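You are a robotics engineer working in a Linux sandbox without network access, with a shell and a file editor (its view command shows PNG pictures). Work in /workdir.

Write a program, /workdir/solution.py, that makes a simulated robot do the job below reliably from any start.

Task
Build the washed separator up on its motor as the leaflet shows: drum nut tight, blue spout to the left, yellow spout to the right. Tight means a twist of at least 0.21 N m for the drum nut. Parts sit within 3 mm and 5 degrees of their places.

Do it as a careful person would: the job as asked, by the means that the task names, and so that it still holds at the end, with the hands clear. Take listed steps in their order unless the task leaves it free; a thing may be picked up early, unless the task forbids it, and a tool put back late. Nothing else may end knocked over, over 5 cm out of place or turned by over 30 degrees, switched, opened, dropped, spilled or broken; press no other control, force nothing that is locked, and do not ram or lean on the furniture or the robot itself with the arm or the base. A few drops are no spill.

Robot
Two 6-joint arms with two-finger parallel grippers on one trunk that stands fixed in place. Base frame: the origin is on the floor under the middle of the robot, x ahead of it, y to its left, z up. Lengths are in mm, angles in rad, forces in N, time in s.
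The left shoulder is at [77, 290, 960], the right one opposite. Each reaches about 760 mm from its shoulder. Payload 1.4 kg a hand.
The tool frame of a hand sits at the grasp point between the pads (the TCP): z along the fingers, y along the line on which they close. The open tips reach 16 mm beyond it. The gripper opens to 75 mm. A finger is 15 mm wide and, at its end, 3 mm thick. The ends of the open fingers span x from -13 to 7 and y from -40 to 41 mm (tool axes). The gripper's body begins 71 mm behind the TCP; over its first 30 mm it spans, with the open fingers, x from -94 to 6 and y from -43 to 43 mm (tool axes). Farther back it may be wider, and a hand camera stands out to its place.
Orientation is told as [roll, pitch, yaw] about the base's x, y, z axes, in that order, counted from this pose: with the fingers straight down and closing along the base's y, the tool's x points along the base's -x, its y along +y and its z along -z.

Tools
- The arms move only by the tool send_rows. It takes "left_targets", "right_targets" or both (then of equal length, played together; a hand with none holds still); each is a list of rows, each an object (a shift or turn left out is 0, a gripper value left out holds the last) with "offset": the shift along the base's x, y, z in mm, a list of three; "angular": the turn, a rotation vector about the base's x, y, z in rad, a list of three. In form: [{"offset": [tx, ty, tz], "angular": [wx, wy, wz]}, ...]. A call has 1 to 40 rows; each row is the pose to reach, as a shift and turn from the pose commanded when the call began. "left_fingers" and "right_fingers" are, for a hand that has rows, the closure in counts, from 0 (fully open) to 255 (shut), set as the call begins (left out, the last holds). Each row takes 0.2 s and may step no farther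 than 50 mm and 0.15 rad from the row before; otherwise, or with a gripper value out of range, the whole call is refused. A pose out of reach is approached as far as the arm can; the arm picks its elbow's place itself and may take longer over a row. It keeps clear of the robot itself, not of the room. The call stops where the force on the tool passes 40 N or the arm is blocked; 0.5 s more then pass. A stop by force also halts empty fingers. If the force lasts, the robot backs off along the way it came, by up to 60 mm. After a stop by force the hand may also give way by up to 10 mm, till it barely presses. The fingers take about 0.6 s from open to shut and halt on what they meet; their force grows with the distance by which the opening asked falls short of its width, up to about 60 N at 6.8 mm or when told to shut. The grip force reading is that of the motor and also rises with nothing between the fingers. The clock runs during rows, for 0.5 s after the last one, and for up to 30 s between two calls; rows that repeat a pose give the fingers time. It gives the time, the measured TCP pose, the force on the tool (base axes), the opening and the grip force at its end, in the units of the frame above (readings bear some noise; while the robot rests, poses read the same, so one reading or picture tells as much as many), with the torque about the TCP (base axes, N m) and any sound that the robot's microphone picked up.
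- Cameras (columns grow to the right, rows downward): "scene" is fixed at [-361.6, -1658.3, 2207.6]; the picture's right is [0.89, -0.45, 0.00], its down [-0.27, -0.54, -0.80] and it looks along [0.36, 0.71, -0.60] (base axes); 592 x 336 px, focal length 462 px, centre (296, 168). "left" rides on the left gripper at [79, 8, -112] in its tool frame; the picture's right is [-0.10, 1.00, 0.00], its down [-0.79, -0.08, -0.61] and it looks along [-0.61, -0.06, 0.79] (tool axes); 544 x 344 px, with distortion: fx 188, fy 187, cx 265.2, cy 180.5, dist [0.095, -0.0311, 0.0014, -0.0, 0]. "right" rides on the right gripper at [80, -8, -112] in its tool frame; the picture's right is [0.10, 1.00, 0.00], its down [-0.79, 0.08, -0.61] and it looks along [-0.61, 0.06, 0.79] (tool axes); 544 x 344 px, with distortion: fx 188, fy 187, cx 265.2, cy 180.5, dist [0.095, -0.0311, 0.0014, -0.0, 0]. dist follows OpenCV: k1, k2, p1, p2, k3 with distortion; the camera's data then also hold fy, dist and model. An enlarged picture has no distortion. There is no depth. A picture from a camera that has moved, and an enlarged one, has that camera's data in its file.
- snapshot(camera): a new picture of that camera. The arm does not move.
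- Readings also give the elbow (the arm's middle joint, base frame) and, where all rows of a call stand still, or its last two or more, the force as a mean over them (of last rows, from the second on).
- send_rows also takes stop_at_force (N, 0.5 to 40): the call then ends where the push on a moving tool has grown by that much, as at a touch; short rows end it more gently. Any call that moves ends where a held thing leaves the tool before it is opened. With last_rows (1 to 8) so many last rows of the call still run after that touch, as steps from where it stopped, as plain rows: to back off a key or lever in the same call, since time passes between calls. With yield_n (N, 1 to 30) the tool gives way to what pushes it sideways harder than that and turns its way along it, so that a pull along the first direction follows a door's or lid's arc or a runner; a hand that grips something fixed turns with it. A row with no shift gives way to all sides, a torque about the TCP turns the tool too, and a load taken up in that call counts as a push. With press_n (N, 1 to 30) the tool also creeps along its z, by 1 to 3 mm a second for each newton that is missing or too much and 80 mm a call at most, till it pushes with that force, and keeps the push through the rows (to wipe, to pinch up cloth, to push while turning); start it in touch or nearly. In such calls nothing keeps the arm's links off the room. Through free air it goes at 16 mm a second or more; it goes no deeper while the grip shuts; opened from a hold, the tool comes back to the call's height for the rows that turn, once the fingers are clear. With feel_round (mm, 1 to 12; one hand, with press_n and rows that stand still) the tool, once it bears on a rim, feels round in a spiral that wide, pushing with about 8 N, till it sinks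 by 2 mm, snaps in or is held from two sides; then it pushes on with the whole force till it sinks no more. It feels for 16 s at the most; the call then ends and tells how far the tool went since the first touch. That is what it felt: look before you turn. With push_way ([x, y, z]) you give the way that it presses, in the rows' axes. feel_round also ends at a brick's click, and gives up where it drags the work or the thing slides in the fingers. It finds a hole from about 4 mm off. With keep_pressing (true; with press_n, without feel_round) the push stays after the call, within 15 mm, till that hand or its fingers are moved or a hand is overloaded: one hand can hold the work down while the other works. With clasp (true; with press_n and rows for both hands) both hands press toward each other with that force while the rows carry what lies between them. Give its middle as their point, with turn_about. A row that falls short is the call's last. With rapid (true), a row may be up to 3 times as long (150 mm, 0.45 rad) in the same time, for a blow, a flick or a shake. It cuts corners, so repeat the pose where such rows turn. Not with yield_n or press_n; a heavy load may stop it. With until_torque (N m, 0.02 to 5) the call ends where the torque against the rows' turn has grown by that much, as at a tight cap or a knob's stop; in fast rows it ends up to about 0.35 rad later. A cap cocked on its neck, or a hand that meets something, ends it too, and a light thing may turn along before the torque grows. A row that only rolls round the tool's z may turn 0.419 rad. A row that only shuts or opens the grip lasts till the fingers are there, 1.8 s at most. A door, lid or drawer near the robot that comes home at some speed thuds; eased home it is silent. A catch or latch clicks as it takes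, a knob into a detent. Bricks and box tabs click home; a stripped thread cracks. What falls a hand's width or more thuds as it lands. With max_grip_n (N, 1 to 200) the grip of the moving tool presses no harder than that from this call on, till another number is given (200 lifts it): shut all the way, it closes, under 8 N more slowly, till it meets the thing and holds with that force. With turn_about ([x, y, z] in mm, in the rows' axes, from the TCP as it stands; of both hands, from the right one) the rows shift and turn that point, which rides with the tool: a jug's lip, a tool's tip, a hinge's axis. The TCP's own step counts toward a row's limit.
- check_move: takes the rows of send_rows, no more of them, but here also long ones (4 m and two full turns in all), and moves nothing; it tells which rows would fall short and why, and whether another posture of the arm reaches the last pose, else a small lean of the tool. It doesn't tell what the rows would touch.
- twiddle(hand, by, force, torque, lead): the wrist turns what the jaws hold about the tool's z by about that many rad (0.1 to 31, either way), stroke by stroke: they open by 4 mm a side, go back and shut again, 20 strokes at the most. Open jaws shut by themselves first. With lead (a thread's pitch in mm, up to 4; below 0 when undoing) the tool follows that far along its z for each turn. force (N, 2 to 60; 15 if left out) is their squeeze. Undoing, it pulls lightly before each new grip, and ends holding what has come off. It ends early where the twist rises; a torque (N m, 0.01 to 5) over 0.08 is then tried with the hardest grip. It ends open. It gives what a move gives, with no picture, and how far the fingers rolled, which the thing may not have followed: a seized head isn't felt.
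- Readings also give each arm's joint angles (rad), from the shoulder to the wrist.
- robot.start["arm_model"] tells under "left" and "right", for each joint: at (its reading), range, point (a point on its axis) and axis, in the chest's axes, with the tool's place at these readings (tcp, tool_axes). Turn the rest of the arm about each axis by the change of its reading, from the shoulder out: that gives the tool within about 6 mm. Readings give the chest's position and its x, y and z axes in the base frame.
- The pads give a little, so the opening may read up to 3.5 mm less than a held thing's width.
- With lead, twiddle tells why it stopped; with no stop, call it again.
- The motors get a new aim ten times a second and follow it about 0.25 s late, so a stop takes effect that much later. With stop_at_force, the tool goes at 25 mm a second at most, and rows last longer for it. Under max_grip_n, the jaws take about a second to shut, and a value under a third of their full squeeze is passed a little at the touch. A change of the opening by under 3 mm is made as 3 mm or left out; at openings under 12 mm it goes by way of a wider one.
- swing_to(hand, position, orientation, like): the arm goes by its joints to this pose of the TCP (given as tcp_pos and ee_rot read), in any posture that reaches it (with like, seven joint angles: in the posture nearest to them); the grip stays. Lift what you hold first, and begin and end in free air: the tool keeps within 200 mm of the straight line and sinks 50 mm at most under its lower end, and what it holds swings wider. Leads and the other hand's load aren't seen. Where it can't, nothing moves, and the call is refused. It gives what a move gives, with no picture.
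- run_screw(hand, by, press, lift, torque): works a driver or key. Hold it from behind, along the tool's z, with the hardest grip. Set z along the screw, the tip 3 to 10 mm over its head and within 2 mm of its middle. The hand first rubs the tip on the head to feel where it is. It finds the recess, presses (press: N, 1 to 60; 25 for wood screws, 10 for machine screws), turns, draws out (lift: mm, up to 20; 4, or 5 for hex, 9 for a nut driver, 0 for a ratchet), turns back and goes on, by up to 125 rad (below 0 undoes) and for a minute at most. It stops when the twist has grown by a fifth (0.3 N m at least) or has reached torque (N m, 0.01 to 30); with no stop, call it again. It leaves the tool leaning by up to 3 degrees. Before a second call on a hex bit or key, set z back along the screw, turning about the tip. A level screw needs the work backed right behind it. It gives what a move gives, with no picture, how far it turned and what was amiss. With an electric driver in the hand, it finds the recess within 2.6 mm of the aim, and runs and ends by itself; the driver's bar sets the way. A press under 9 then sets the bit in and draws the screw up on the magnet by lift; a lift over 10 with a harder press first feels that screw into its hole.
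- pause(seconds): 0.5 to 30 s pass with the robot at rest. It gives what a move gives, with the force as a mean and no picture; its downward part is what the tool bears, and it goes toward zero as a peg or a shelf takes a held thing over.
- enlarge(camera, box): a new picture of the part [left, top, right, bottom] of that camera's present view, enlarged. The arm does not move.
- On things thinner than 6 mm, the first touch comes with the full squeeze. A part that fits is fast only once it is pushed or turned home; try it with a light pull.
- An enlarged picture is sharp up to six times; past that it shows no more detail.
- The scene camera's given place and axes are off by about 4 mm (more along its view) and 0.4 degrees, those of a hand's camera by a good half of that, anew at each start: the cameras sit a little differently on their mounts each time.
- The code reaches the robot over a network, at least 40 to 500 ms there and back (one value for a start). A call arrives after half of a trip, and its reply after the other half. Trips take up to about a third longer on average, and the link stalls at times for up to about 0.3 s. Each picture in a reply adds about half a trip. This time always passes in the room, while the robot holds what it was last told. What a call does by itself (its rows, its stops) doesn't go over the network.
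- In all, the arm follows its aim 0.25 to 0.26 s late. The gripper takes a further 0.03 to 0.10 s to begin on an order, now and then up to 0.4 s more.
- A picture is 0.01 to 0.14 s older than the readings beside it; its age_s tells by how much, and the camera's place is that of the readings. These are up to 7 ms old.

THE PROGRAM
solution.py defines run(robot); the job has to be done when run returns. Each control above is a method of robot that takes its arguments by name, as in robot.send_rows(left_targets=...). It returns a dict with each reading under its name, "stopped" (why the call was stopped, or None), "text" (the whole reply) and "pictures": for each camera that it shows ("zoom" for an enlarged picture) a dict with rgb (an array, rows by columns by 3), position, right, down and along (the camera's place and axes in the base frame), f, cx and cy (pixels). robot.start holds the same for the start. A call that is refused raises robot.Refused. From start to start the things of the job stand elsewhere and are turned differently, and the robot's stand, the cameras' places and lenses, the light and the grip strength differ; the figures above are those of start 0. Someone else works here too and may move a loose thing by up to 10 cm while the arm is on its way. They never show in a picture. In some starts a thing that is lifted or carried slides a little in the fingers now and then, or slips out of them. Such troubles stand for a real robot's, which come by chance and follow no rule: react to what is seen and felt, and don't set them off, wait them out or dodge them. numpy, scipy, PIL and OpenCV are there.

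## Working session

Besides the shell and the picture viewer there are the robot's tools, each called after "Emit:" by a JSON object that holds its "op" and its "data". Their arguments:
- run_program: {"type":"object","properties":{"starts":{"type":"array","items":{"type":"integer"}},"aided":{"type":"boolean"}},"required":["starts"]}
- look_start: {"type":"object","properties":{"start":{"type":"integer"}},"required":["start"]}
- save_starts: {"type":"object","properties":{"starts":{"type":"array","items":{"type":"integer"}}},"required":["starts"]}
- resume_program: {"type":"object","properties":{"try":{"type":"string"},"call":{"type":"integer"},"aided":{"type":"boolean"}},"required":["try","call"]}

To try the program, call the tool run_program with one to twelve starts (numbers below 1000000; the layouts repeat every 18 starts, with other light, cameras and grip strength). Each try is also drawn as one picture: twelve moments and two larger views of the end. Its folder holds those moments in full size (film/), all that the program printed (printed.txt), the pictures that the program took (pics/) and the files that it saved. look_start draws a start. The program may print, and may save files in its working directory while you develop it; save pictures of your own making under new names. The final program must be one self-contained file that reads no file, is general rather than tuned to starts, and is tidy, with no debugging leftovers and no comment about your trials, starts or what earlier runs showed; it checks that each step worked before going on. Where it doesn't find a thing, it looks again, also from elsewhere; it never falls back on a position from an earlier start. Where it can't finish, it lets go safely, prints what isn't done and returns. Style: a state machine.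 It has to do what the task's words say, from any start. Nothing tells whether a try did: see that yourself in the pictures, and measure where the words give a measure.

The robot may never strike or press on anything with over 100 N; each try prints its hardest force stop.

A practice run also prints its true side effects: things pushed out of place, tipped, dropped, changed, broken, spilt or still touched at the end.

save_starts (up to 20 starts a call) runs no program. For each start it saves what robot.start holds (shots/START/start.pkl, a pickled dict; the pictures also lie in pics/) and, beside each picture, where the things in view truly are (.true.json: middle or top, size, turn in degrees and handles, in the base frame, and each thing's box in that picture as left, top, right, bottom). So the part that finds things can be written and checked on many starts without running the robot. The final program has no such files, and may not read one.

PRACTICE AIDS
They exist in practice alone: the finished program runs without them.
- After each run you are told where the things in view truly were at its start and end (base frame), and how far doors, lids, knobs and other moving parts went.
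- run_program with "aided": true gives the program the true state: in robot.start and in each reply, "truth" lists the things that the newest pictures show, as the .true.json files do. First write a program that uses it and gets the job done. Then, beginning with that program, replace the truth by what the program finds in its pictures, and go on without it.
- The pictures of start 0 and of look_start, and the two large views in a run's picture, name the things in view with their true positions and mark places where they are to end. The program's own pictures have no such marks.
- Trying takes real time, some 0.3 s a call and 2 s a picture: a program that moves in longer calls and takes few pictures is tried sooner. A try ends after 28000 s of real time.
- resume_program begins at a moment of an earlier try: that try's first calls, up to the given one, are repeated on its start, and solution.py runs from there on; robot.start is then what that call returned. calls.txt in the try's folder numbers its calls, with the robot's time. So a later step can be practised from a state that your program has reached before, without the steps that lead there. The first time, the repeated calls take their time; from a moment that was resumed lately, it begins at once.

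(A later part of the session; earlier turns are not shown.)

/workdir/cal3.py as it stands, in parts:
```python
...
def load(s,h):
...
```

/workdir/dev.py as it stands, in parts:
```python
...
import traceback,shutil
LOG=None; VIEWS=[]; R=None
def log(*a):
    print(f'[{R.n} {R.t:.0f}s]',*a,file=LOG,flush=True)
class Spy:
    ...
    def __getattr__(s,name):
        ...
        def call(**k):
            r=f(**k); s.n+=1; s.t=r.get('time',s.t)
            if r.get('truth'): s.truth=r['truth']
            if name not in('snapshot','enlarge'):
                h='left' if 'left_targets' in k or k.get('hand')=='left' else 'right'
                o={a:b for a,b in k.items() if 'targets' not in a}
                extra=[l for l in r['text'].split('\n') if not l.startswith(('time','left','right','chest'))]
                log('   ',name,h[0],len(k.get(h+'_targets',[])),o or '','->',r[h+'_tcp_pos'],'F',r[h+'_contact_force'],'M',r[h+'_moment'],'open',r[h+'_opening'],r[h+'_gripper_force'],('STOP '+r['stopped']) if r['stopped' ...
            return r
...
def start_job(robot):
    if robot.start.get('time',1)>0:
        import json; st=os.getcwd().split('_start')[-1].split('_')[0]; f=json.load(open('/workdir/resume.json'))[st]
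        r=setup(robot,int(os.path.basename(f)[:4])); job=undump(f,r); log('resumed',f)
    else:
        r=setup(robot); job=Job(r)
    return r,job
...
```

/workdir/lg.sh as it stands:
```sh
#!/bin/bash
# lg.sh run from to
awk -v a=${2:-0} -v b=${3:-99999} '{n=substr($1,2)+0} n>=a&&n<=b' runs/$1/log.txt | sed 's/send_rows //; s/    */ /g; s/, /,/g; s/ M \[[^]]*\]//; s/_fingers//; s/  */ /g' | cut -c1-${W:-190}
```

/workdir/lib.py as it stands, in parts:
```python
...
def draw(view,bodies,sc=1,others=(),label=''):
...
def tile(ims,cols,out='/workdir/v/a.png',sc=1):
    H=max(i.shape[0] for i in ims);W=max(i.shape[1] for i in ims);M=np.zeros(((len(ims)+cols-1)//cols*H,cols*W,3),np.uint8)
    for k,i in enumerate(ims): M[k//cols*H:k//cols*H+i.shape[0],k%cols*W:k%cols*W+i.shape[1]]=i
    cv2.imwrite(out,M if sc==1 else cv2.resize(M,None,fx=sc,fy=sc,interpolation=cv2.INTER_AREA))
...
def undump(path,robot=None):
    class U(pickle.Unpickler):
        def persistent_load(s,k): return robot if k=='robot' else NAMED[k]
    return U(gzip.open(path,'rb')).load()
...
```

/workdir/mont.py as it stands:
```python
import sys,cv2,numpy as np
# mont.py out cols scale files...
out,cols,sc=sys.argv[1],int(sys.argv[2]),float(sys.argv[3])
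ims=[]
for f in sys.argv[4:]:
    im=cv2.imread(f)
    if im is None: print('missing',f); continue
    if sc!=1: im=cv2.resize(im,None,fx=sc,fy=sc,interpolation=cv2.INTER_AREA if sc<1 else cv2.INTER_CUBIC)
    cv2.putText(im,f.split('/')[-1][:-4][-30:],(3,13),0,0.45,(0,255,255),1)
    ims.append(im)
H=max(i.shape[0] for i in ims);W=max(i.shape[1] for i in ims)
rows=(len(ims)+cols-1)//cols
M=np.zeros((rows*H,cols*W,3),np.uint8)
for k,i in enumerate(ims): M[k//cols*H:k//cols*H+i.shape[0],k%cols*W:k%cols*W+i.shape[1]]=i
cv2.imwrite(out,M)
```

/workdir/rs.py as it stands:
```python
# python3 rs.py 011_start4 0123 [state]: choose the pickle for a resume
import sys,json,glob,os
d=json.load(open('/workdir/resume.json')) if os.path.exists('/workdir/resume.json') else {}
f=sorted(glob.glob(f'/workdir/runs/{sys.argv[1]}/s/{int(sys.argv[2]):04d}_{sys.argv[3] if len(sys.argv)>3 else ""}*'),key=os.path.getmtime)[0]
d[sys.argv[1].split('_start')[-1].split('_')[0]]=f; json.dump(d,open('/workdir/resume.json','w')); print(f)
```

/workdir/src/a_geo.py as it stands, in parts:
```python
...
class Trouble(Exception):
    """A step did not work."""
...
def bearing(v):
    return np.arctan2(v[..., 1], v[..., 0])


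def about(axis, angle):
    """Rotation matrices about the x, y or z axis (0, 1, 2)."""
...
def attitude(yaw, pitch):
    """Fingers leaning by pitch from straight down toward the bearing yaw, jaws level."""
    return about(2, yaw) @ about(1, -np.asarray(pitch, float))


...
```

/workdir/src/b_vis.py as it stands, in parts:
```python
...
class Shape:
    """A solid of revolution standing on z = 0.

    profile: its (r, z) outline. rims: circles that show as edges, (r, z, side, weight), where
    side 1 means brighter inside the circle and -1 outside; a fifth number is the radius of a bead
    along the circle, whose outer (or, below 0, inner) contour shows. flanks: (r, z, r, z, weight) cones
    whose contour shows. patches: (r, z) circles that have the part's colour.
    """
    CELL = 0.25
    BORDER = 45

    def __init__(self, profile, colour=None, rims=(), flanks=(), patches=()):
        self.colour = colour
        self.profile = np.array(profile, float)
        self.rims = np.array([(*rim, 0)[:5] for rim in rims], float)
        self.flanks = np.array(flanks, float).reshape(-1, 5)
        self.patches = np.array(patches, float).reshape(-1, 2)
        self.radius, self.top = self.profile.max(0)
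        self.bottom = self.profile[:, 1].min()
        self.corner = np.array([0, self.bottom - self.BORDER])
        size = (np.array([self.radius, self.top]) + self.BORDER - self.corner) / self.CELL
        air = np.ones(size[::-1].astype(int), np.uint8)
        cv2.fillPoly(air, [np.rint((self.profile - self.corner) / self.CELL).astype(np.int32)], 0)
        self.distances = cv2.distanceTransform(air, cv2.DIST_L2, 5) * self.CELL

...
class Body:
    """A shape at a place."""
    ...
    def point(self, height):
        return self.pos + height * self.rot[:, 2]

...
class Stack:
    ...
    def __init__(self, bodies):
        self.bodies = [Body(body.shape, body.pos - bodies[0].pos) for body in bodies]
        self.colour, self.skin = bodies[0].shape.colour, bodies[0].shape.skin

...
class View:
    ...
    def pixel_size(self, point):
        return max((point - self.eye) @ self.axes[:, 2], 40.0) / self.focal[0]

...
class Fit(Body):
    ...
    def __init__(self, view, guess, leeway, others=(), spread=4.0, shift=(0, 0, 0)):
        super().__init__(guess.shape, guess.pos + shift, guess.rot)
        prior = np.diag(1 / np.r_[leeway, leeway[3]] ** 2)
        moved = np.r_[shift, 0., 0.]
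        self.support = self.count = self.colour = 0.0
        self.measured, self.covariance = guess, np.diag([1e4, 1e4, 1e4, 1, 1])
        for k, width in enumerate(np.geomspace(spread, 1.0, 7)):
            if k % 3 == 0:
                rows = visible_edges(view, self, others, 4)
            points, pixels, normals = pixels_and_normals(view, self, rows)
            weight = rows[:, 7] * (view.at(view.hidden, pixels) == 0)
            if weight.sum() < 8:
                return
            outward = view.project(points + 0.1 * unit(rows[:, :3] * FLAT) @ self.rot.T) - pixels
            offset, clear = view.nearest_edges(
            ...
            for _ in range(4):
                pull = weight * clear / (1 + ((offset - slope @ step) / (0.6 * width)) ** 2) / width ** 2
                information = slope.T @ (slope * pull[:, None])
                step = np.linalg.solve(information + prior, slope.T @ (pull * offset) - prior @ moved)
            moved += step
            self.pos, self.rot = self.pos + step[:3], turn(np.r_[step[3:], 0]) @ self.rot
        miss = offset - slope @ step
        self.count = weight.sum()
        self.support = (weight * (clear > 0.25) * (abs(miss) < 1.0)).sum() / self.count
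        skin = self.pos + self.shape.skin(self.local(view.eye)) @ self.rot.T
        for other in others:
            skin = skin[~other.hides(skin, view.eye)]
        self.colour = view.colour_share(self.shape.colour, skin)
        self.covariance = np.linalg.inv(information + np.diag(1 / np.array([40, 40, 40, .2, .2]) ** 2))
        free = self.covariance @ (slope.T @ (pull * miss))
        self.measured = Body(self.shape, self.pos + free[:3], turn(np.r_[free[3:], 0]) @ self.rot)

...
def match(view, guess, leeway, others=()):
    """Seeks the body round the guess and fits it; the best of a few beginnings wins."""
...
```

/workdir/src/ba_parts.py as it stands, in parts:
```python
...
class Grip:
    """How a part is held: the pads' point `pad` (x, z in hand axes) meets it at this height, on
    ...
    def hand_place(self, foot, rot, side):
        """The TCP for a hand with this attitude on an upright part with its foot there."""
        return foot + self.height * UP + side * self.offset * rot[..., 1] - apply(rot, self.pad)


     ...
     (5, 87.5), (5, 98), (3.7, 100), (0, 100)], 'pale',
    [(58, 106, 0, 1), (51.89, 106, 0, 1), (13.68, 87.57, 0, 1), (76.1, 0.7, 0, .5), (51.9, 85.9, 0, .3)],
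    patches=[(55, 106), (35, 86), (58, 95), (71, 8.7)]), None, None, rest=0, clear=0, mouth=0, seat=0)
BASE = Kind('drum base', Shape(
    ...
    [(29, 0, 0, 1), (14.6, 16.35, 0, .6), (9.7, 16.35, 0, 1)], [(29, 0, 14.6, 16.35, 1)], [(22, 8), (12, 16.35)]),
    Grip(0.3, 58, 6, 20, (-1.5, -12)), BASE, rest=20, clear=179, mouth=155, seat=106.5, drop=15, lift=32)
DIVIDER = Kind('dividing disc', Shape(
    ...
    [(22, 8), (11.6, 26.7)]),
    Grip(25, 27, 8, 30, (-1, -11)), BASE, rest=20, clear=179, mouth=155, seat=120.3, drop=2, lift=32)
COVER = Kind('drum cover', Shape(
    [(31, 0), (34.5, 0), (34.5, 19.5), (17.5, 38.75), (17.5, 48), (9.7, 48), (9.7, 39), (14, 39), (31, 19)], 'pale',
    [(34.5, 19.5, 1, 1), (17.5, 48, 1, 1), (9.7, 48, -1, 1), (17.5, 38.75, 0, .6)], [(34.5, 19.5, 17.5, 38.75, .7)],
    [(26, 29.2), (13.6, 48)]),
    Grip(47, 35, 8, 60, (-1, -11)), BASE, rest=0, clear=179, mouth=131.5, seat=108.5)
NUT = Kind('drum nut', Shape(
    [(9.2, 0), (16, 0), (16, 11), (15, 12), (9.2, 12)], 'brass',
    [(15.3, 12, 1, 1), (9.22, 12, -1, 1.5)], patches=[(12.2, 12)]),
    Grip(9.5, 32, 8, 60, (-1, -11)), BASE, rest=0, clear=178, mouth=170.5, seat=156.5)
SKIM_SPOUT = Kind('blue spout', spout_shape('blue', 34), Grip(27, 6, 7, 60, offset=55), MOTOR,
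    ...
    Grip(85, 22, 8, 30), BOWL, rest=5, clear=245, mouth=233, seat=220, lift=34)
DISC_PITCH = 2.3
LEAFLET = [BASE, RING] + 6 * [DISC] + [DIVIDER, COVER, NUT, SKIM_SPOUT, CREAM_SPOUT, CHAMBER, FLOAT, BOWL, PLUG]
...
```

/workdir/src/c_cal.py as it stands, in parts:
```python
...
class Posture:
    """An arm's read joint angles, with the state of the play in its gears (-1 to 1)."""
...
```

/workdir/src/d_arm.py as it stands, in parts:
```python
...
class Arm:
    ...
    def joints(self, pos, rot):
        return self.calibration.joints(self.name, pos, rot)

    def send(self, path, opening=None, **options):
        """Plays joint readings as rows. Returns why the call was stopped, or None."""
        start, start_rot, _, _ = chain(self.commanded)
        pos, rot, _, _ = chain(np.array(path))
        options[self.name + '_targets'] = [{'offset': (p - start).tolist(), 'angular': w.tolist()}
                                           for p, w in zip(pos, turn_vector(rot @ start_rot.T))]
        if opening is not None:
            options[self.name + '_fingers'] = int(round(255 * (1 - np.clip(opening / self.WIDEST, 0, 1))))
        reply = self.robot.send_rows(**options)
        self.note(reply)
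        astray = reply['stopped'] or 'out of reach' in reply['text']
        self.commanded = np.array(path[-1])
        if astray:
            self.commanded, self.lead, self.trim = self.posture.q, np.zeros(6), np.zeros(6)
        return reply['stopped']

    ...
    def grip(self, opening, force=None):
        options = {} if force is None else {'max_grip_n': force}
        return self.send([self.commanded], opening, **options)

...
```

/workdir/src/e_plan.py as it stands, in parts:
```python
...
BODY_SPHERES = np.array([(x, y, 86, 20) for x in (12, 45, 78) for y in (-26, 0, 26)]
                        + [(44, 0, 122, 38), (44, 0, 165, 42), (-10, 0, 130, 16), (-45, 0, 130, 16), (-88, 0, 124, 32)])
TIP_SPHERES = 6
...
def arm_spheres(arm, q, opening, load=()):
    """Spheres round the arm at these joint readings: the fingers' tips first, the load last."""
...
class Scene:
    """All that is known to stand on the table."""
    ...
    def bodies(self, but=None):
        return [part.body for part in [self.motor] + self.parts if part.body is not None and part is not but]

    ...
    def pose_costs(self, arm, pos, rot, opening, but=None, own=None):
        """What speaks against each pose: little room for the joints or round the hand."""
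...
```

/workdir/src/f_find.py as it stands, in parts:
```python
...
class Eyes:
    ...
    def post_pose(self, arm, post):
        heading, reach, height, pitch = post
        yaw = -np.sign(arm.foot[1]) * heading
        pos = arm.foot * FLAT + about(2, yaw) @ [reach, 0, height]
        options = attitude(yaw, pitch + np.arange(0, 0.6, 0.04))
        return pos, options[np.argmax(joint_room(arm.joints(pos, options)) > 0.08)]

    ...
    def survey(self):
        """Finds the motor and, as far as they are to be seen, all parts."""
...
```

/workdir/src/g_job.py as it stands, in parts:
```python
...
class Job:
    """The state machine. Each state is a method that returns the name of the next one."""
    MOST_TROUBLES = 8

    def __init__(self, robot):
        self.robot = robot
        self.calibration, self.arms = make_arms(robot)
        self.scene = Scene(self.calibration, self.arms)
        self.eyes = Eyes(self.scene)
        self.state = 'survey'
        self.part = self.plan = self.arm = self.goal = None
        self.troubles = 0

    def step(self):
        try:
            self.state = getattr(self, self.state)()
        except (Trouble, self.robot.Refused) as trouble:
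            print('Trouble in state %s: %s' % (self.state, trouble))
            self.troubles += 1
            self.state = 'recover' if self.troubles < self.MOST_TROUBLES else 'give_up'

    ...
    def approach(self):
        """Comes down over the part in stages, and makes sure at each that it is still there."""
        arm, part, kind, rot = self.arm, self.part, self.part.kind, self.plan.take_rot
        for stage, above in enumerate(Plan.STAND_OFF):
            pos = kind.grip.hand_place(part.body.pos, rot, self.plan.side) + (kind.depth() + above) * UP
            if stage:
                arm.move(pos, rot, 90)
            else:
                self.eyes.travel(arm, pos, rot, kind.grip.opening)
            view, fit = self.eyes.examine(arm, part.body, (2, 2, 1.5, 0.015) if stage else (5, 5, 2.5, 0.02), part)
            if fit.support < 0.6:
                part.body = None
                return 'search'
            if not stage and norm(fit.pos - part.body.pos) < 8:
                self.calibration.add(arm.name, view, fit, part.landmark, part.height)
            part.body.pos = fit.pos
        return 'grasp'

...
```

```bash
cd /workdir && python3 - <<'E'
import os,glob,re
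for d in ('v','s','pics'):
    for f in glob.glob(f'runs/014_start4/{d}/*'):
        m=re.match(r'(\d+)',os.path.basename(f))
        if m and int(m.group(1))>370: os.remove(f)
def sub(f,a,b):
    s=open(f).read(); assert a in s,(f,a); open(f,'w').write(s.replace(a,b,1))
sub('dev.py',"            r=f(**k); s.n+=1;","            if time.time()-T0>LIMIT: raise Overtime()\n            r=f(**k); s.n+=1;")
sub('dev.py',"LOG=None;","T0=time.time(); LIMIT=1500\nclass Overtime(Exception): pass\nLOG=None;")
f='src/g_job.py'
sub(f,"""                part.body = None
                return 'search'
""","""                part.body = None
                raise Trouble('the %s is not where it was' % kind.name)
""")
sub(f,"""    def step(self):
        try:
""","""    def step(self):
        self.steps += 1
        if self.steps == self.MOST_STEPS:
            self.state = 'give_up'
        try:
""")
sub(f,"    MOST_TROUBLES = 8\n","    MOST_TROUBLES = 8\n    MOST_STEPS = 400\n    steps = 0\n")
E
head -c 300000 runs/014_start4/log.txt > /tmp/l && mv /tmp/l runs/014_start4/log.txt; du -sh runs/014_start4; ./lg.sh 014_start4 324 330; grep "inserted\|felt\|mouth" runs/014_start4/log.txt | cut -d']' -f2- | tr -s ' ' | tr '\n' ';'
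python3 -c "
exec(open('lib.py').read())
ims=[]
for n in (326,324):
    v,f=undump(f'runs/014_start4/v/0{n}.pkl'); ims+=[draw(v,[f[0][0]],sc=1.5),cv2.resize(v.rgb[:,:,::-1],None,fx=1.5,fy=1.5,interpolation=cv2.INTER_CUBIC)]
tile(ims,2)"
```

```text
92M	runs/014_start4
[324 446s] fit COVER sup 0.92 col 0.90 n 184 at [ 545.3 -200.5 838.8] d [ 0.2 -0.4 1.2] tilt [-0.1 -0.1] sd [0.18 0.11 0.2 ]
[324 446s] fit STACK sup 0.76 col 0.74 n 411 at [ 544.2 -201.6 728.9] d [-0.4 -1.4 -1.2] tilt [0.4 0.1] sd [0.22 0.15 0.1 ]
[324 446s] sits [0.3 0.99 1.42] 0.1495582322342729
[324 446s] == choose drum cover believed [ 544.6 -200.2 838.6] true [545.0,-199.0,863.0] z[839.0,887.0] tilt 0 yaw -173.0
[324 446s] plan drum nut right 0 (-53,20) (15,20) 0.9 
[324 446s] == approach drum nut 
[325 450s] r 16 {'right': 92} -> [328.8,-459.2,809.9] F [0.3,-0.6,0.6] open 47.7 0.0 
[326 450s] fit NUT sup 0.54 col 1.00 n 250 at [ 326.9 -452. 730.1] d [-0.9 0.1 -0.1] tilt [ 0.2 -0.4] sd [0.27 0.3 0.43]
[326 450s] == search drum nut believed [ 544.6 -200.2 730.2] true [330.0,-453.0,735.0] z[730.0,741.0] tilt 0 yaw -42.0
[327 455s] r 17 {'right': 0} -> [404.9,-110.4,1015.7] F [-0.7,-0.5,-0.7] open 74.7 0.0 
[329 455s] fit NUT sup 0.30 col 1.00 n 140 at [ 628. -448.5 727.9] d [-0.2 1.1 -0.6] tilt [-1.3 -1.1] sd [2.85 2.63 3.25]
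[330 457s] r 5 {'right': 0} -> [286.0,-145.4,997.1] F [0.3,0.0,-1.2] open 74.7 0.0 
 at mouth [-0.72 0.29 -0.06]; inserted 40.5 [-0.5 -0.44 -0.84]; inserted 13 [-1.06 -0.41 -2.63]; at mouth [ 0.22 0.12 -1.32]; inserted 38.2 [-0.26 -0.17 -2.21]; inserted 13 [-0.4 0.27 -0.51]; at mouth [-0.38 0.55 -0.35]; inserted 35.900000000000006 [-0.72 0.37 0.44]; inserted 13 [-0.15 0.85 1.14]; at mouth [ 0.15 -0.77 -0.11]; inserted 33.599999999999994 [-0.42 -0.82 2.71]; inserted 13 [-0.38 -0.72 -2.37]; at mouth [-0.7 0.5 -0.69]; inserted 31.299999999999997 [-0.39 -0.17 2.52]; inserted 13 [-0.3 -0.26 0.04]; at mouth [-0. 0.62 0.86]; inserted 29.0 [-0.19 1.38 2.19]; inserted 13 [-1.14 1.18 1.2 ]; at mouth [0.11 0.21 0.17]; inserted 26.700000000000003 [-0.38 -0.02 1.08]; inserted 0 [ 0.21 -0.08 4.75]; felt 0 [ 0.54 -0.35 4.53]; felt 0 [ 1.18 -0.76 4.62]; felt 0 [ 0.97 -1.05 4.5 ]; at mouth [-0.54 0.04 -1.27]; inserted 15.0 [0.8 0.4 1.02]; inserted -2.0 [ 0.78 -0.04 3.41];
```

View /workdir/v/a.png

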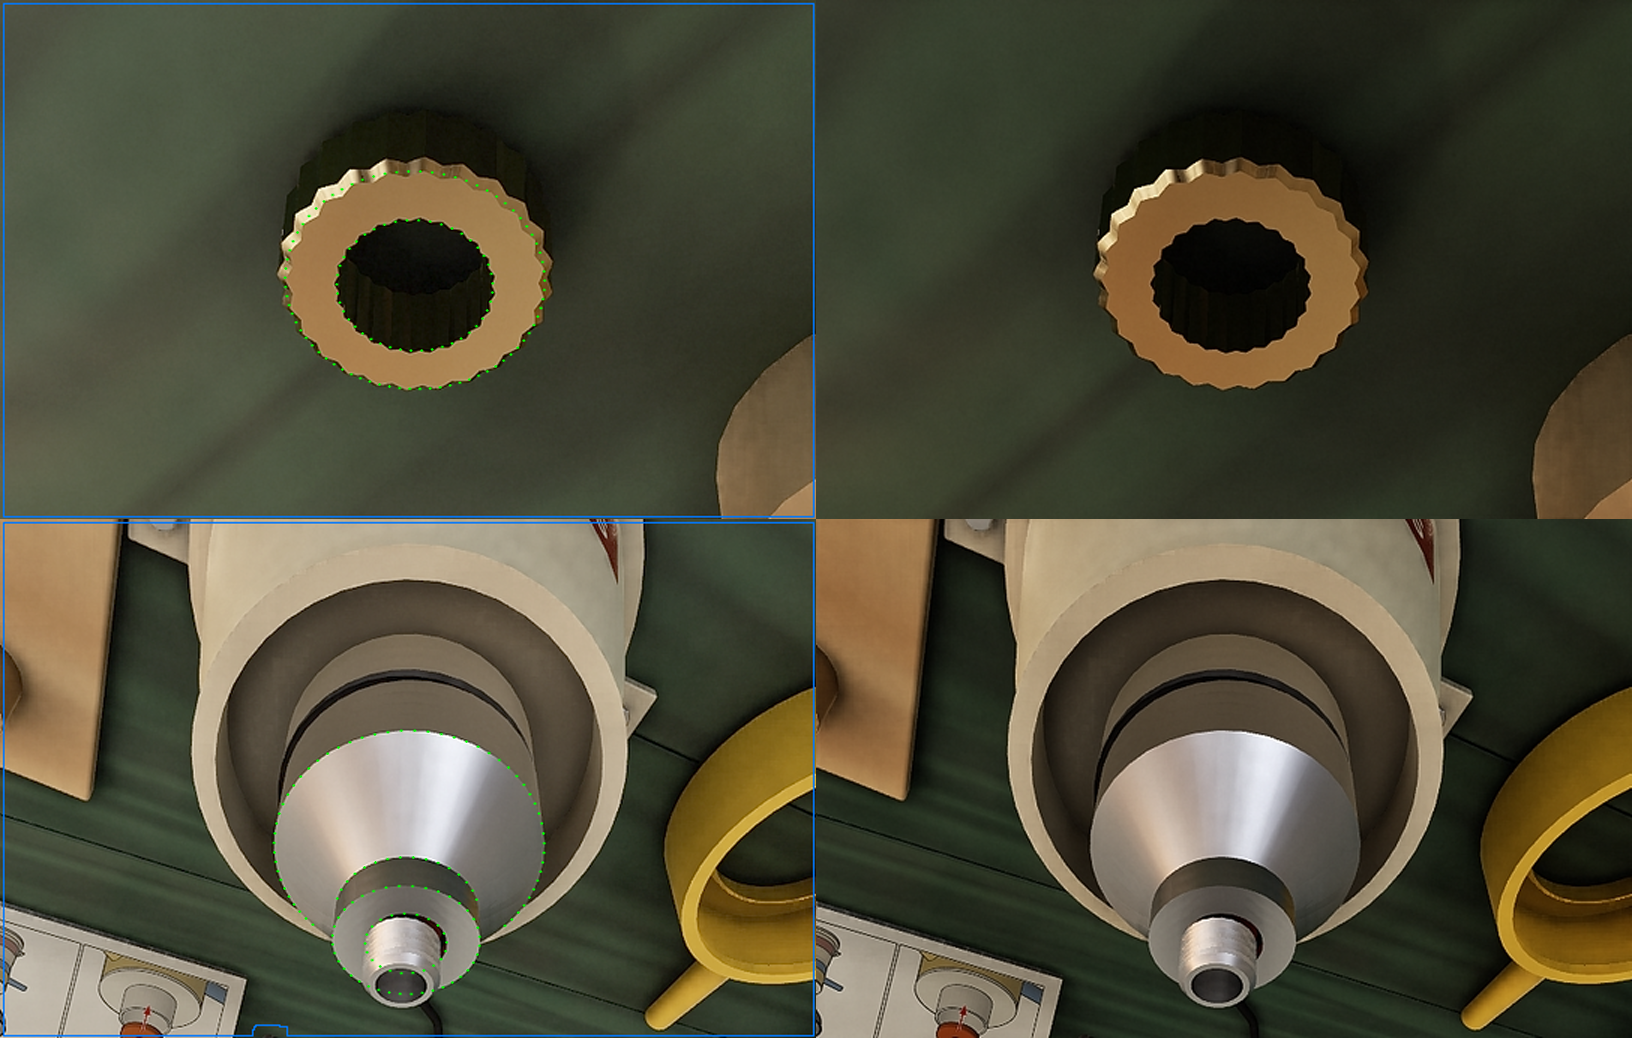

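```bash
cd /workdir && python3 - <<'E'
def sub(f,a,b):
    s=open(f).read(); assert a in s,(f,a); open(f,'w').write(s.replace(a,b,1))
f='src/b_vis.py'
sub(f,"""patches: (r, z) circles that have the part's colour.
""","""patches: (r, z) circles that have the part's colour. rough: how far its
    true edges stray from these.
""")
sub(f,"flanks=(), patches=()):\n        self.colour = colour","flanks=(), patches=(), rough=0.2):\n        self.colour, self.rough = colour, rough")
sub(f,"self.colour, self.skin = bodies[0].shape.colour, bodies[0].shape.skin","self.colour, self.skin, self.rough = bodies[0].shape.colour, bodies[0].shape.skin, 0.6")
sub(f,"        for k, width in enumerate(np.geomspace(spread, 1.0, 7)):","        blur = max(1.0, self.shape.rough / view.pixel_size(self.pos))\n        for k, width in enumerate(np.geomspace(max(spread, blur), blur, 7)):")
sub(f,"(abs(miss) < 1.0)","(abs(miss) < blur)")
f='src/ba_parts.py'
sub(f,"[(9.2, 0), (16, 0), (16, 11), (15, 12), (9.2, 12)]","[(9.2, 0), (16, 0), (16, 10), (15, 11), (9.2, 11)]")
sub(f,"[(15.3, 12, 1, 1), (9.22, 12, -1, 1.5)], patches=[(12.2, 12)])","[(15.45, 11, 1, 1), (9.33, 11, -1, 1.5)], patches=[(12.2, 11)], rough=0.55)")
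sub(f,"mouth=170.5, seat=156.5","mouth=170.5, seat=157")
sub(f,"Grip(9.5, 32,","Grip(9, 32,")
sub(f,"seat=106.5, drop=15","seat=107, drop=14")
sub(f,"seat=120.3, drop=2","seat=125, drop=2")
sub(f,"seat=108.5","seat=109")
sub(f,"DISC_PITCH = 2.3","DISC_PITCH = 3.0")
sub('dev.py',"job=undump(f,r); log('resumed',f)","""job=undump(f,r); log('resumed',f)
        for p,q in zip(job.scene.parts,Scene(None,None).parts): p.seat=q.seat""")
E
python3 rs.py 014_start4 324 choose
```

```text
/workdir/runs/014_start4/s/0324_choose_cover.pkl
```

Emit:
{"op": "resume_program", "data": {"try": "014_start4", "call": 324, "aided": true}}

```text
start 4: the program ran to its end; ended at 536 s after 50 calls; force stops 0; side effects: none; picture: runs/015_start4/film.png
truly, at the start (base frame, mm): drum base middle [396.0, -190.0, 771.0], turned -134.0 degrees; rubber ring middle [591.0, -606.0, 752.0], turned -95.0 degrees; cone disc middle [527.0, -335.0, 758.0], turned -95.0 degrees; cone disc middle [519.0, -422.0, 758.0], turned -95.0 degrees; cone disc middle [511.0, -510.0, 758.0], turned -95.0 degrees; cone disc middle [504.0, -597.0, 758.0], turned -95.0 degrees; cone disc middle [615.0, -342.0, 758.0], turned -95.0 degrees; cone disc middle [607.0, -430.0, 758.0], turned -95.0 degrees; dividing disc middle [599.0, -518.0, 763.0], turned -95.0 degrees; drum cover middle [360.0, -301.0, 754.0], turned 171.0 degrees; skim milk spout middle [376.0, 63.0, 747.0], turned 106.0 degrees; cream spout middle [587.0, -5.0, 755.0], turned 13.0 degrees; float chamber middle [454.0, 316.0, 751.0], turned -12.0 degrees; float middle [340.0, -683.0, 741.0], turned 143.0 degrees; milk bowl middle [644.0, 191.0, 769.0], turned -81.0 degrees; milk plug middle [404.0, -429.0, 780.0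], turned -122.0 degrees
truly, at the end (base frame, mm): drum base middle [545.0, -199.0, 858.0], turned -66.0 degrees; rubber ring middle [546.0, -199.0, 837.0], turned 6.0 degrees; cone disc middle [545.0, -199.0, 845.0], turned -10.0 degrees; cone disc middle [545.0, -199.0, 851.0], turned 19.0 degrees; cone disc middle [545.0, -199.0, 857.0], turned -4.0 degrees; cone disc middle [545.0, -200.0, 860.0], turned 26.0 degrees; cone disc middle [545.0, -199.0, 854.0], turned 4.0 degrees; dividing disc middle [545.0, -200.0, 868.0], turned 12.0 degrees; drum cover middle [544.0, -200.0, 863.0], turned -105.0 degrees; skim milk spout middle [376.0, 63.0, 747.0], turned 106.0 degrees; cream spout middle [587.0, -5.0, 755.0], turned 13.0 degrees; float chamber middle [454.0, 316.0, 751.0], turned -12.0 degrees; float middle [340.0, -683.0, 741.0], turned 143.0 degrees; milk bowl middle [644.0, 191.0, 769.0], turned -81.0 degrees; milk plug middle [404.0, -429.0, 780.0], turned -122.0 degrees; drum nut middle [545.0, -199.0, 901.0], turned 10.0 degrees
ended in None drum nut 374 calls
```

```bash
cd /workdir; sed 's/send_rows //; s/, /,/g; s/  */ /g' runs/015_start4/log.txt | awk '{n=substr($1,2)+0} n>=334' | grep -v "r 2 ->" | cut -c1-200; python3 mont.py v/a.png 3 1 $(ls runs/015_start4/v/*.jpg | tail -4) runs/015_start4/film/11*.png
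```

```text
[334 463s] fit NUT sup 0.90 col 1.00 n 118 at [ 541.4 -199.6 916.1] d [-1. -0.7 0.6] tilt [1.3 0.3] sd [1.55 0.57 1.15]
[334 463s] fit STACK sup 0.80 col 0.67 n 465 at [ 544.8 -201.8 729.5] d [ 0.2 -1.5 -0.7] tilt [0.4 0.7] sd [0.2 0.15 0.12]
[334 463s] == insert drum nut 
[335 465s] r 4 -> [545.0,-195.8,925.5] F [1.0,0.7,-0.6] M [-0.02,0.03,-0.01] open 30.3 53.3 
[337 467s] r 3 -> [547.4,-196.4,929.4] F [-0.8,0.1,-0.2] M [-0.01,0.01,-0.03] open 30.3 53.8 
[341 472s] at mouth [ 0.01 -0.59 -0.79]
[342 473s] r 5 -> [547.3,-199.2,915.5] F [0.9,0.7,1.7] M [-0.05,-0.02,0.04] open 30.3 54.4 
[343 477s] r 15 -> [547.4,-200.4,914.8] F [-2.0,-0.3,-0.9] M [-0.05,0.01,0.02] open 30.3 53.6 
[343 477s] nut on [ 0.3 -2.28 0.87] [ 546.22 -201.82 894.86]
[343 477s] == screw drum nut 
[344 478s] r 1 {'right_fingers': 92} -> [549.6,-200.2,915.5] F [0.1,0.2,0.7] M [0.02,0.05,0.0] open 48.3 0.0 
[345 482s] r 13 -> [550.5,-201.8,933.9] F [-0.5,0.9,0.0] M [-0.05,0.0,-0.02] open 48.3 0.0 
[346 482s] fit NUT sup 0.85 col 1.00 n 297 at [ 546.4 -201.2 896.3] d [ 0.3 -1.5 -1.7] tilt [0.1 0.6] sd [0.18 0.77 0.66]
[346 482s] nut [ 0.33 -1.5 9.78] [-134.0,-173.0] 0.28 1.3036462795861783 -0.8963537204138237
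[347 484s] r 4 -> [548.8,-202.4,916.3] F [1.0,0.0,0.3] M [-0.01,0.04,-0.01] open 48.3 0.0 
[352 490s] r 1 {'max_grip_n': 30,'right_fingers': 255} -> [547.8,-200.2,917.6] F [2.0,0.3,2.1] M [-0.04,-0.01,0.02] open 30.3 26.3 
[353 495s] r 22 {'until_torque': 0.4} -> [542.4,-194.3,916.8] F [-0.3,-0.6,-0.7] M [-0.01,0.03,-0.01] open 30.3 26.6 
[353 495s] stroke None [-0.01 0.03 -0.01]
[354 496s] r 1 {'right_fingers': 92} -> [544.7,-194.1,917.2] F [1.4,0.5,0.6] M [0.01,0.06,-0.01] open 48.3 0.1 
[355 498s] r 4 -> [544.6,-192.3,934.5] F [-1.9,-0.8,-0.9] M [0.0,-0.03,-0.01] open 48.3 0.1 
[355 498s] == screw drum nut 
[356 503s] r 22 -> [548.5,-198.0,932.5] F [-0.9,-0.2,-0.6] M [0.02,0.0,-0.01] open 48.3 0.1 
[357 503s] fit NUT sup 0.87 col 1.00 n 302 at [ 546.5 -201.2 896.2] d [ 0.1 0. -0.1] tilt [0.3 0.7] sd [0.19 0.74 0.65]
[357 503s] nut [ 0.43 -1.47 9.67] [135.0,95.0] 0.28 1.3005510069242012 -0.8994489930758007
[358 505s] r 4 -> [547.7,-197.4,916.9] F [-0.1,-0.6,-0.5] M [0.02,0.01,0.02] open 48.3 0.1 
[361 509s] r 1 {'max_grip_n': 30,'right_fingers': 255} -> [547.7,-200.1,917.1] F [-0.9,-0.1,-0.2] M [-0.02,0.01,-0.03] open 30.9 26.7 
[362 514s] r 22 {'until_torque': 0.4} -> [544.2,-197.2,916.4] F [-2.7,-1.5,0.6] M [0.02,-0.08,0.01] open 30.9 26.5 
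[362 514s] stroke None [ 0.02 -0.08 0.01]
[363 515s] r 1 {'right_fingers': 92} -> [544.1,-196.0,916.7] F [-1.1,-0.5,-0.7] M [0.01,-0.01,0.03] open 47.7 0.1 
[364 516s] r 4 -> [543.4,-198.9,930.5] F [0.8,-0.3,-0.5] M [0.0,-0.02,-0.01] open 47.7 0.0 
[364 516s] == screw drum nut 
[365 522s] r 22 -> [549.1,-202.4,933.3] F [-0.2,0.0,-0.7] M [0.0,0.0,0.01] open 47.7 0.0 
[366 522s] fit NUT sup 0.86 col 1.00 n 296 at [ 546.7 -201.6 896.3] d [ 0.2 -0.4 0.1] tilt [0.2 0.7] sd [0.19 0.76 0.66]
[366 522s] nut [ 0.61 -1.91 9.8 ] [29.0,-11.0] 0.28 1.3005646014131038 -0.8994353985868981
[367 523s] r 4 -> [548.7,-203.0,916.8] F [1.0,0.0,0.0] M [0.02,0.03,-0.02] open 47.7 0.2 
[371 528s] r 1 {'max_grip_n': 30,'right_fingers': 255} -> [547.8,-198.3,919.0] F [0.4,0.5,1.0] M [-0.02,-0.01,-0.03] open 30.9 26.1 
[372 533s] r 22 {'until_torque': 0.4} -> [543.3,-194.8,918.6] F [-1.5,-1.5,-0.3] M [-0.03,-0.05,0.06] open 30.9 26.1 
[372 533s] stroke None [-0.03 -0.05 0.06]
[373 534s] r 1 {'right_fingers': 92} -> [543.4,-194.5,917.5] F [0.3,-0.4,-0.9] M [-0.01,-0.01,-0.04] open 48.0 0.1 
[374 536s] r 4 -> [543.3,-192.3,932.7] F [-0.8,0.2,-0.6] M [0.03,0.01,-0.03] open 48.0 0.0 
```

```bash
cd /workdir && ls v pics | head -60 | tr '\n' ' '; for d in runs/00[1-6]*; do echo $d $(ls $d/pics 2>/dev/null | grep -c png); done; grep -v "^time\|^left\|^right" runs/015_start4/printed.txt | head; ls runs/015_start4
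```

```text
pics:  v: a.png all_left0.png all_left1.png all_right0.png all_right1.png all_scene0.png all_scene1.png b.png c.png cal35.pkl cal35.png cal5.pkl cal5.png cal7.pkl cal7.png cal8.pkl cal8.png errs.pkl layouts.pkl runs/002_start7 11
runs/003_start7 3
runs/004_start7 31
runs/005_start25 3
runs/005_start7 3
runs/005_start8 3
runs/006_start35 171
runs/006_start5 171
runs/006_start7 171
runs/006_start8 171
ended in None drum nut 374 calls
calls.txt
film
film.png
log.txt
pics
printed.txt
s
solution.py
v
```

```bash
cd /workdir && python3 mont.py v/a.png 6 0.45 runs/002_start7/pics/*.png runs/003_start7/pics/*.png $(ls runs/004_start7/pics/*.png | head -16); ls runs/002_start7/*.png runs/003_start7/*.png runs/004_start7/*.png | tr '\n' ' '
```

```text
runs/002_start7/film.png runs/002_start7/leaf.png runs/002_start7/leaf_a.png runs/002_start7/leaf_b.png runs/002_start7/leaf_c.png runs/002_start7/leaf_d.png runs/002_start7/motor.png runs/002_start7/rack.png runs/002_start7/small.png runs/004_start7/base.png runs/004_start7/base_w.png runs/004_start7/blue.png runs/004_start7/blue_w.png runs/004_start7/bowl.png runs/004_start7/bowl_w.png runs/004_start7/chamber.png runs/004_start7/chamber_w.png runs/004_start7/cover.png runs/004_start7/cover_w.png runs/004_start7/disc.png runs/004_start7/disc_w.png runs/004_start7/div.png runs/004_start7/div_w.png runs/004_start7/film.png runs/004_start7/float.png runs/004_start7/float_w.png runs/004_start7/motor1.png runs/004_start7/motor1_w.png runs/004_start7/motor2.png runs/004_start7/motor2_w.png runs/004_start7/nut.png runs/004_start7/nut_w.png runs/004_start7/plug.png runs/004_start7/plug_w.png runs/004_start7/ring.png runs/004_start7/ring_w.png runs/004_start7/yellow.png runs/004_start7/yellow_w.png ls: cannot access 'runs/003_start7/*.png':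 No such file or directory
```

View /workdir/v/a.png

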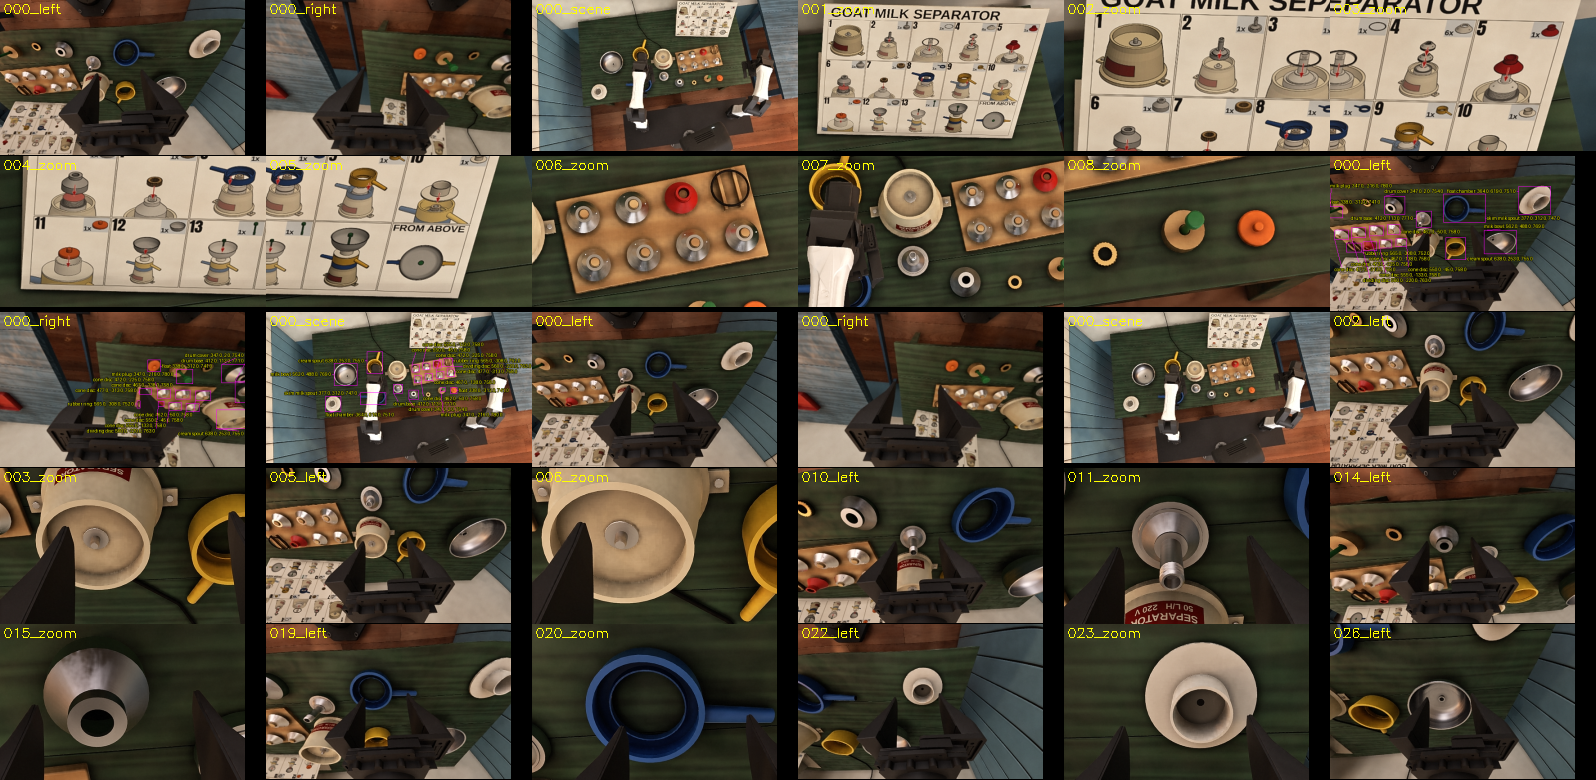

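```bash
cd /workdir && python3 - <<'E'
def sub(f,a,b):
    s=open(f).read(); assert a in s,(f,a); open(f,'w').write(s.replace(a,b,1))
f='src/ba_parts.py'
sub(f,"""(51.9, 85.9, 0, .3)],
    patches=""","""(51.9, 85.9, 0, .3)],
    [(58, 88, 58, 106, 1)], """)
sub(f,"[(34.5, 19.5, 17.5, 38.75, .7)],\n    [(26","\n    [(34.5, 19.5, 17.5, 38.75, .7), (34.5, 1, 34.5, 19.5, .7), (17.5, 39, 17.5, 48, .7)], [(26")
s=open(f).read().replace("(17.5, 38.75, 0, .6)], \n","(17.5, 38.75, 0, .6)],\n"); open(f,'w').write(s)
sub(f,"DISC_PITCH = 3.0\n","DRUM_GRIP = Grip(12, 69, 3, 60, (-1, -9))\nDISC_PITCH = 3.0\n")
f='src/e_plan.py'
sub(f,"""                        + [(44, 0, 122, 38)""","""                        + [(x, y, 78, 8) for x in (2, 30, 58, 86) for y in (-36, 36)]
                        + [(44, 0, 122, 38)""")
open(f,'a').write('''

class Strokes:
    """The drum spins freely: where one hand holds its cover, and the arc in which the other turns the nut."""
    STEP = 0.07
    WAY_IN = np.array([(0, 0, 0), (0, 0, 22), (-25, 0, 50)])

    def __init__(self, scene, cover, nut):
        self.scene, self.cover, self.nut = scene, cover, nut
        arms = list(scene.arms.values())
        best = max((way for pair in (arms, arms[::-1]) for way in self.ways(*pair)), key=lambda way: way[0], default=None)
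        if best is None:
            raise Trouble('there is no room to hold the drum and turn the nut')
        self.merit, self.holder, self.turner, self.hold_yaw, self.hold_pitch, self.pitch, self.start, self.end = best

    def holder_pose(self, stage, yaw=None, pitch=None):
        yaw, pitch = (self.hold_yaw, self.hold_pitch) if yaw is None else (yaw, pitch)
        rot = attitude(yaw, pitch)
        return DRUM_GRIP.hand_place(self.cover.body.pos, rot, 0) + about(2, yaw) @ self.WAY_IN[stage], rot

    def ways(self, holder, turner):
        scene, foot = self.scene, self.cover.body.point(COVER.shape.top)
        hold_yaws, hold_pitches = (a.ravel() for a in np.meshgrid(
            bearing(foot - holder.foot) + np.arange(-1.2, 1.21, 0.12), np.arange(0.7, 1.5, 0.08)))
        poses = [self.holder_pose(stage, hold_yaws, hold_pitches) for stage in range(len(self.WAY_IN))]
        hold_costs = np.max([scene.pose_costs(holder, *pose, Arm.WIDEST, self.cover) for pose in poses], 0)
        yaws = bearing(foot - turner.foot) + np.arange(1.6, -1.61, -self.STEP)
        pitches = np.arange(0.14, 0.8, 0.07)
        rot = attitude(yaws[None], pitches[:, None])
        pos = NUT.grip.hand_place(foot, rot, 0)
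        free = np.all([scene.pose_costs(turner, pos + rise * UP, rot, NUT.grip.opening, self.nut) < 1.7
                       for rise in (8, 30)], 0)
        if not free.any():
            return
        own = arm_spheres(turner, turner.joints(pos[free], rot[free]), NUT.grip.opening)
        for k in np.flatnonzero(hold_costs < 1.7):
            other = arm_spheres(holder, holder.joints(poses[0][0][k], poses[0][1][k]), DRUM_GRIP.width)
            apart = (cdist(own[..., :3].reshape(-1, 3), other[:, :3]) - other[:, 3]).min(1).reshape(len(own), -1)
            clear = free.copy()
            clear[free] = (apart - own[..., 3]).min(1) > 16
            for pitch, row in zip(pitches, clear):
                for first, last in np.flatnonzero(np.diff(np.r_[0, row, 0])).reshape(-1, 2):
                    arc = min(yaws[first] - yaws[last - 1], 2.0)
                    if arc > 0.4:
                        yield (np.log(arc) - 0.35 * hold_costs[k] - 0.5 * pitch, holder, turner, hold_yaws[k],
                               hold_pitches[k], pitch, yaws[first], yaws[first] - arc)
''')
E
cat > p2.py <<'E'
exec(open('/workdir/lib.py').read())
for d in sys.argv[1:]:
    e=undump(f'runs/{d}/s/survey.pkl'); sc=e.scene; m=sc.motor.body
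    for a in sc.arms.values(): a.posture=Posture(a.joints(*e.post_pose(a,e.REST))); a.commanded=a.posture.q
    for p,q in zip(sc.parts,Scene(None,None).parts): p.seat=q.seat
    for p in sc.parts[:11]: p.body=Body(p.kind.shape,m.point(p.seat))
    t=time.time(); s=Strokes(sc,sc.parts[9],sc.parts[10]); b=lambda a:bearing(m.pos-a.foot)/DEG
    print(d,m.pos,'holder',s.holder.name,'bearing %.0f yaw %.0f pitch %.0f'%(b(s.holder),s.hold_yaw/DEG,s.hold_pitch/DEG),'turner bearing %.0f pitch %.0f from %.0f to %.0f merit %.2f'%(b(s.turner),s.pitch/DEG,s.start/DEG,s.end/DEG,s.merit),'%.1fs'%(time.time()-t), s.holder.joints(*s.holder_pose(0)))
E
python3 p2.py 010_start0 010_start4 010_start5 010_start7; python3 -c "
import pickle; L=pickle.load(open('v/layouts.pkl','rb')); print({k:[round(float(x)) for x in v[0][:2]] for k,v in L.items()})"
```

```text
010_start0 [544.74 100.6  728.43] holder right bearing 40 yaw 88 pitch 81 turner bearing -22 pitch 24 from -7 to -47 merit -0.74 0.8s [ 0.45  1.1   1.29 -0.51  1.06  0.26]
010_start4 [ 544.52 -200.3   729.78] holder left bearing -46 yaw -25 pitch 81 turner bearing 12 pitch 16 from -5 to -41 merit -0.60 0.4s [-0.91  1.16  1.2  -0.6   0.49  0.08]
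010_start5 [444.26 198.6  729.16] holder right bearing 52 yaw 18 pitch 81 turner bearing -15 pitch 8 from 77 to -38 merit 0.62 1.4s [ 1.09  1.    1.51 -0.68 -0.77 -0.17]
010_start7 [547.86 100.48 729.04] holder right bearing 39 yaw 46 pitch 81 turner bearing -22 pitch 32 from -51 to -87 merit -0.95 0.5s [ 0.61  0.94  1.69 -0.84  0.22  0.07]
{0: [647, 143], 1: [542, 102], 2: [536, 104], 3: [545, 109], 4: [541, -202], 5: [435, 193], 6: [549, 107], 7: [544, 89], 8: [538, 144], 9: [548, -104], 10: [510, 149], 11: [549, 103], 12: [545, 107], 13: [534, 96], 14: [541, 153], 15: [538, 93], 16: [617, 230], 17: [605, 178]}
```

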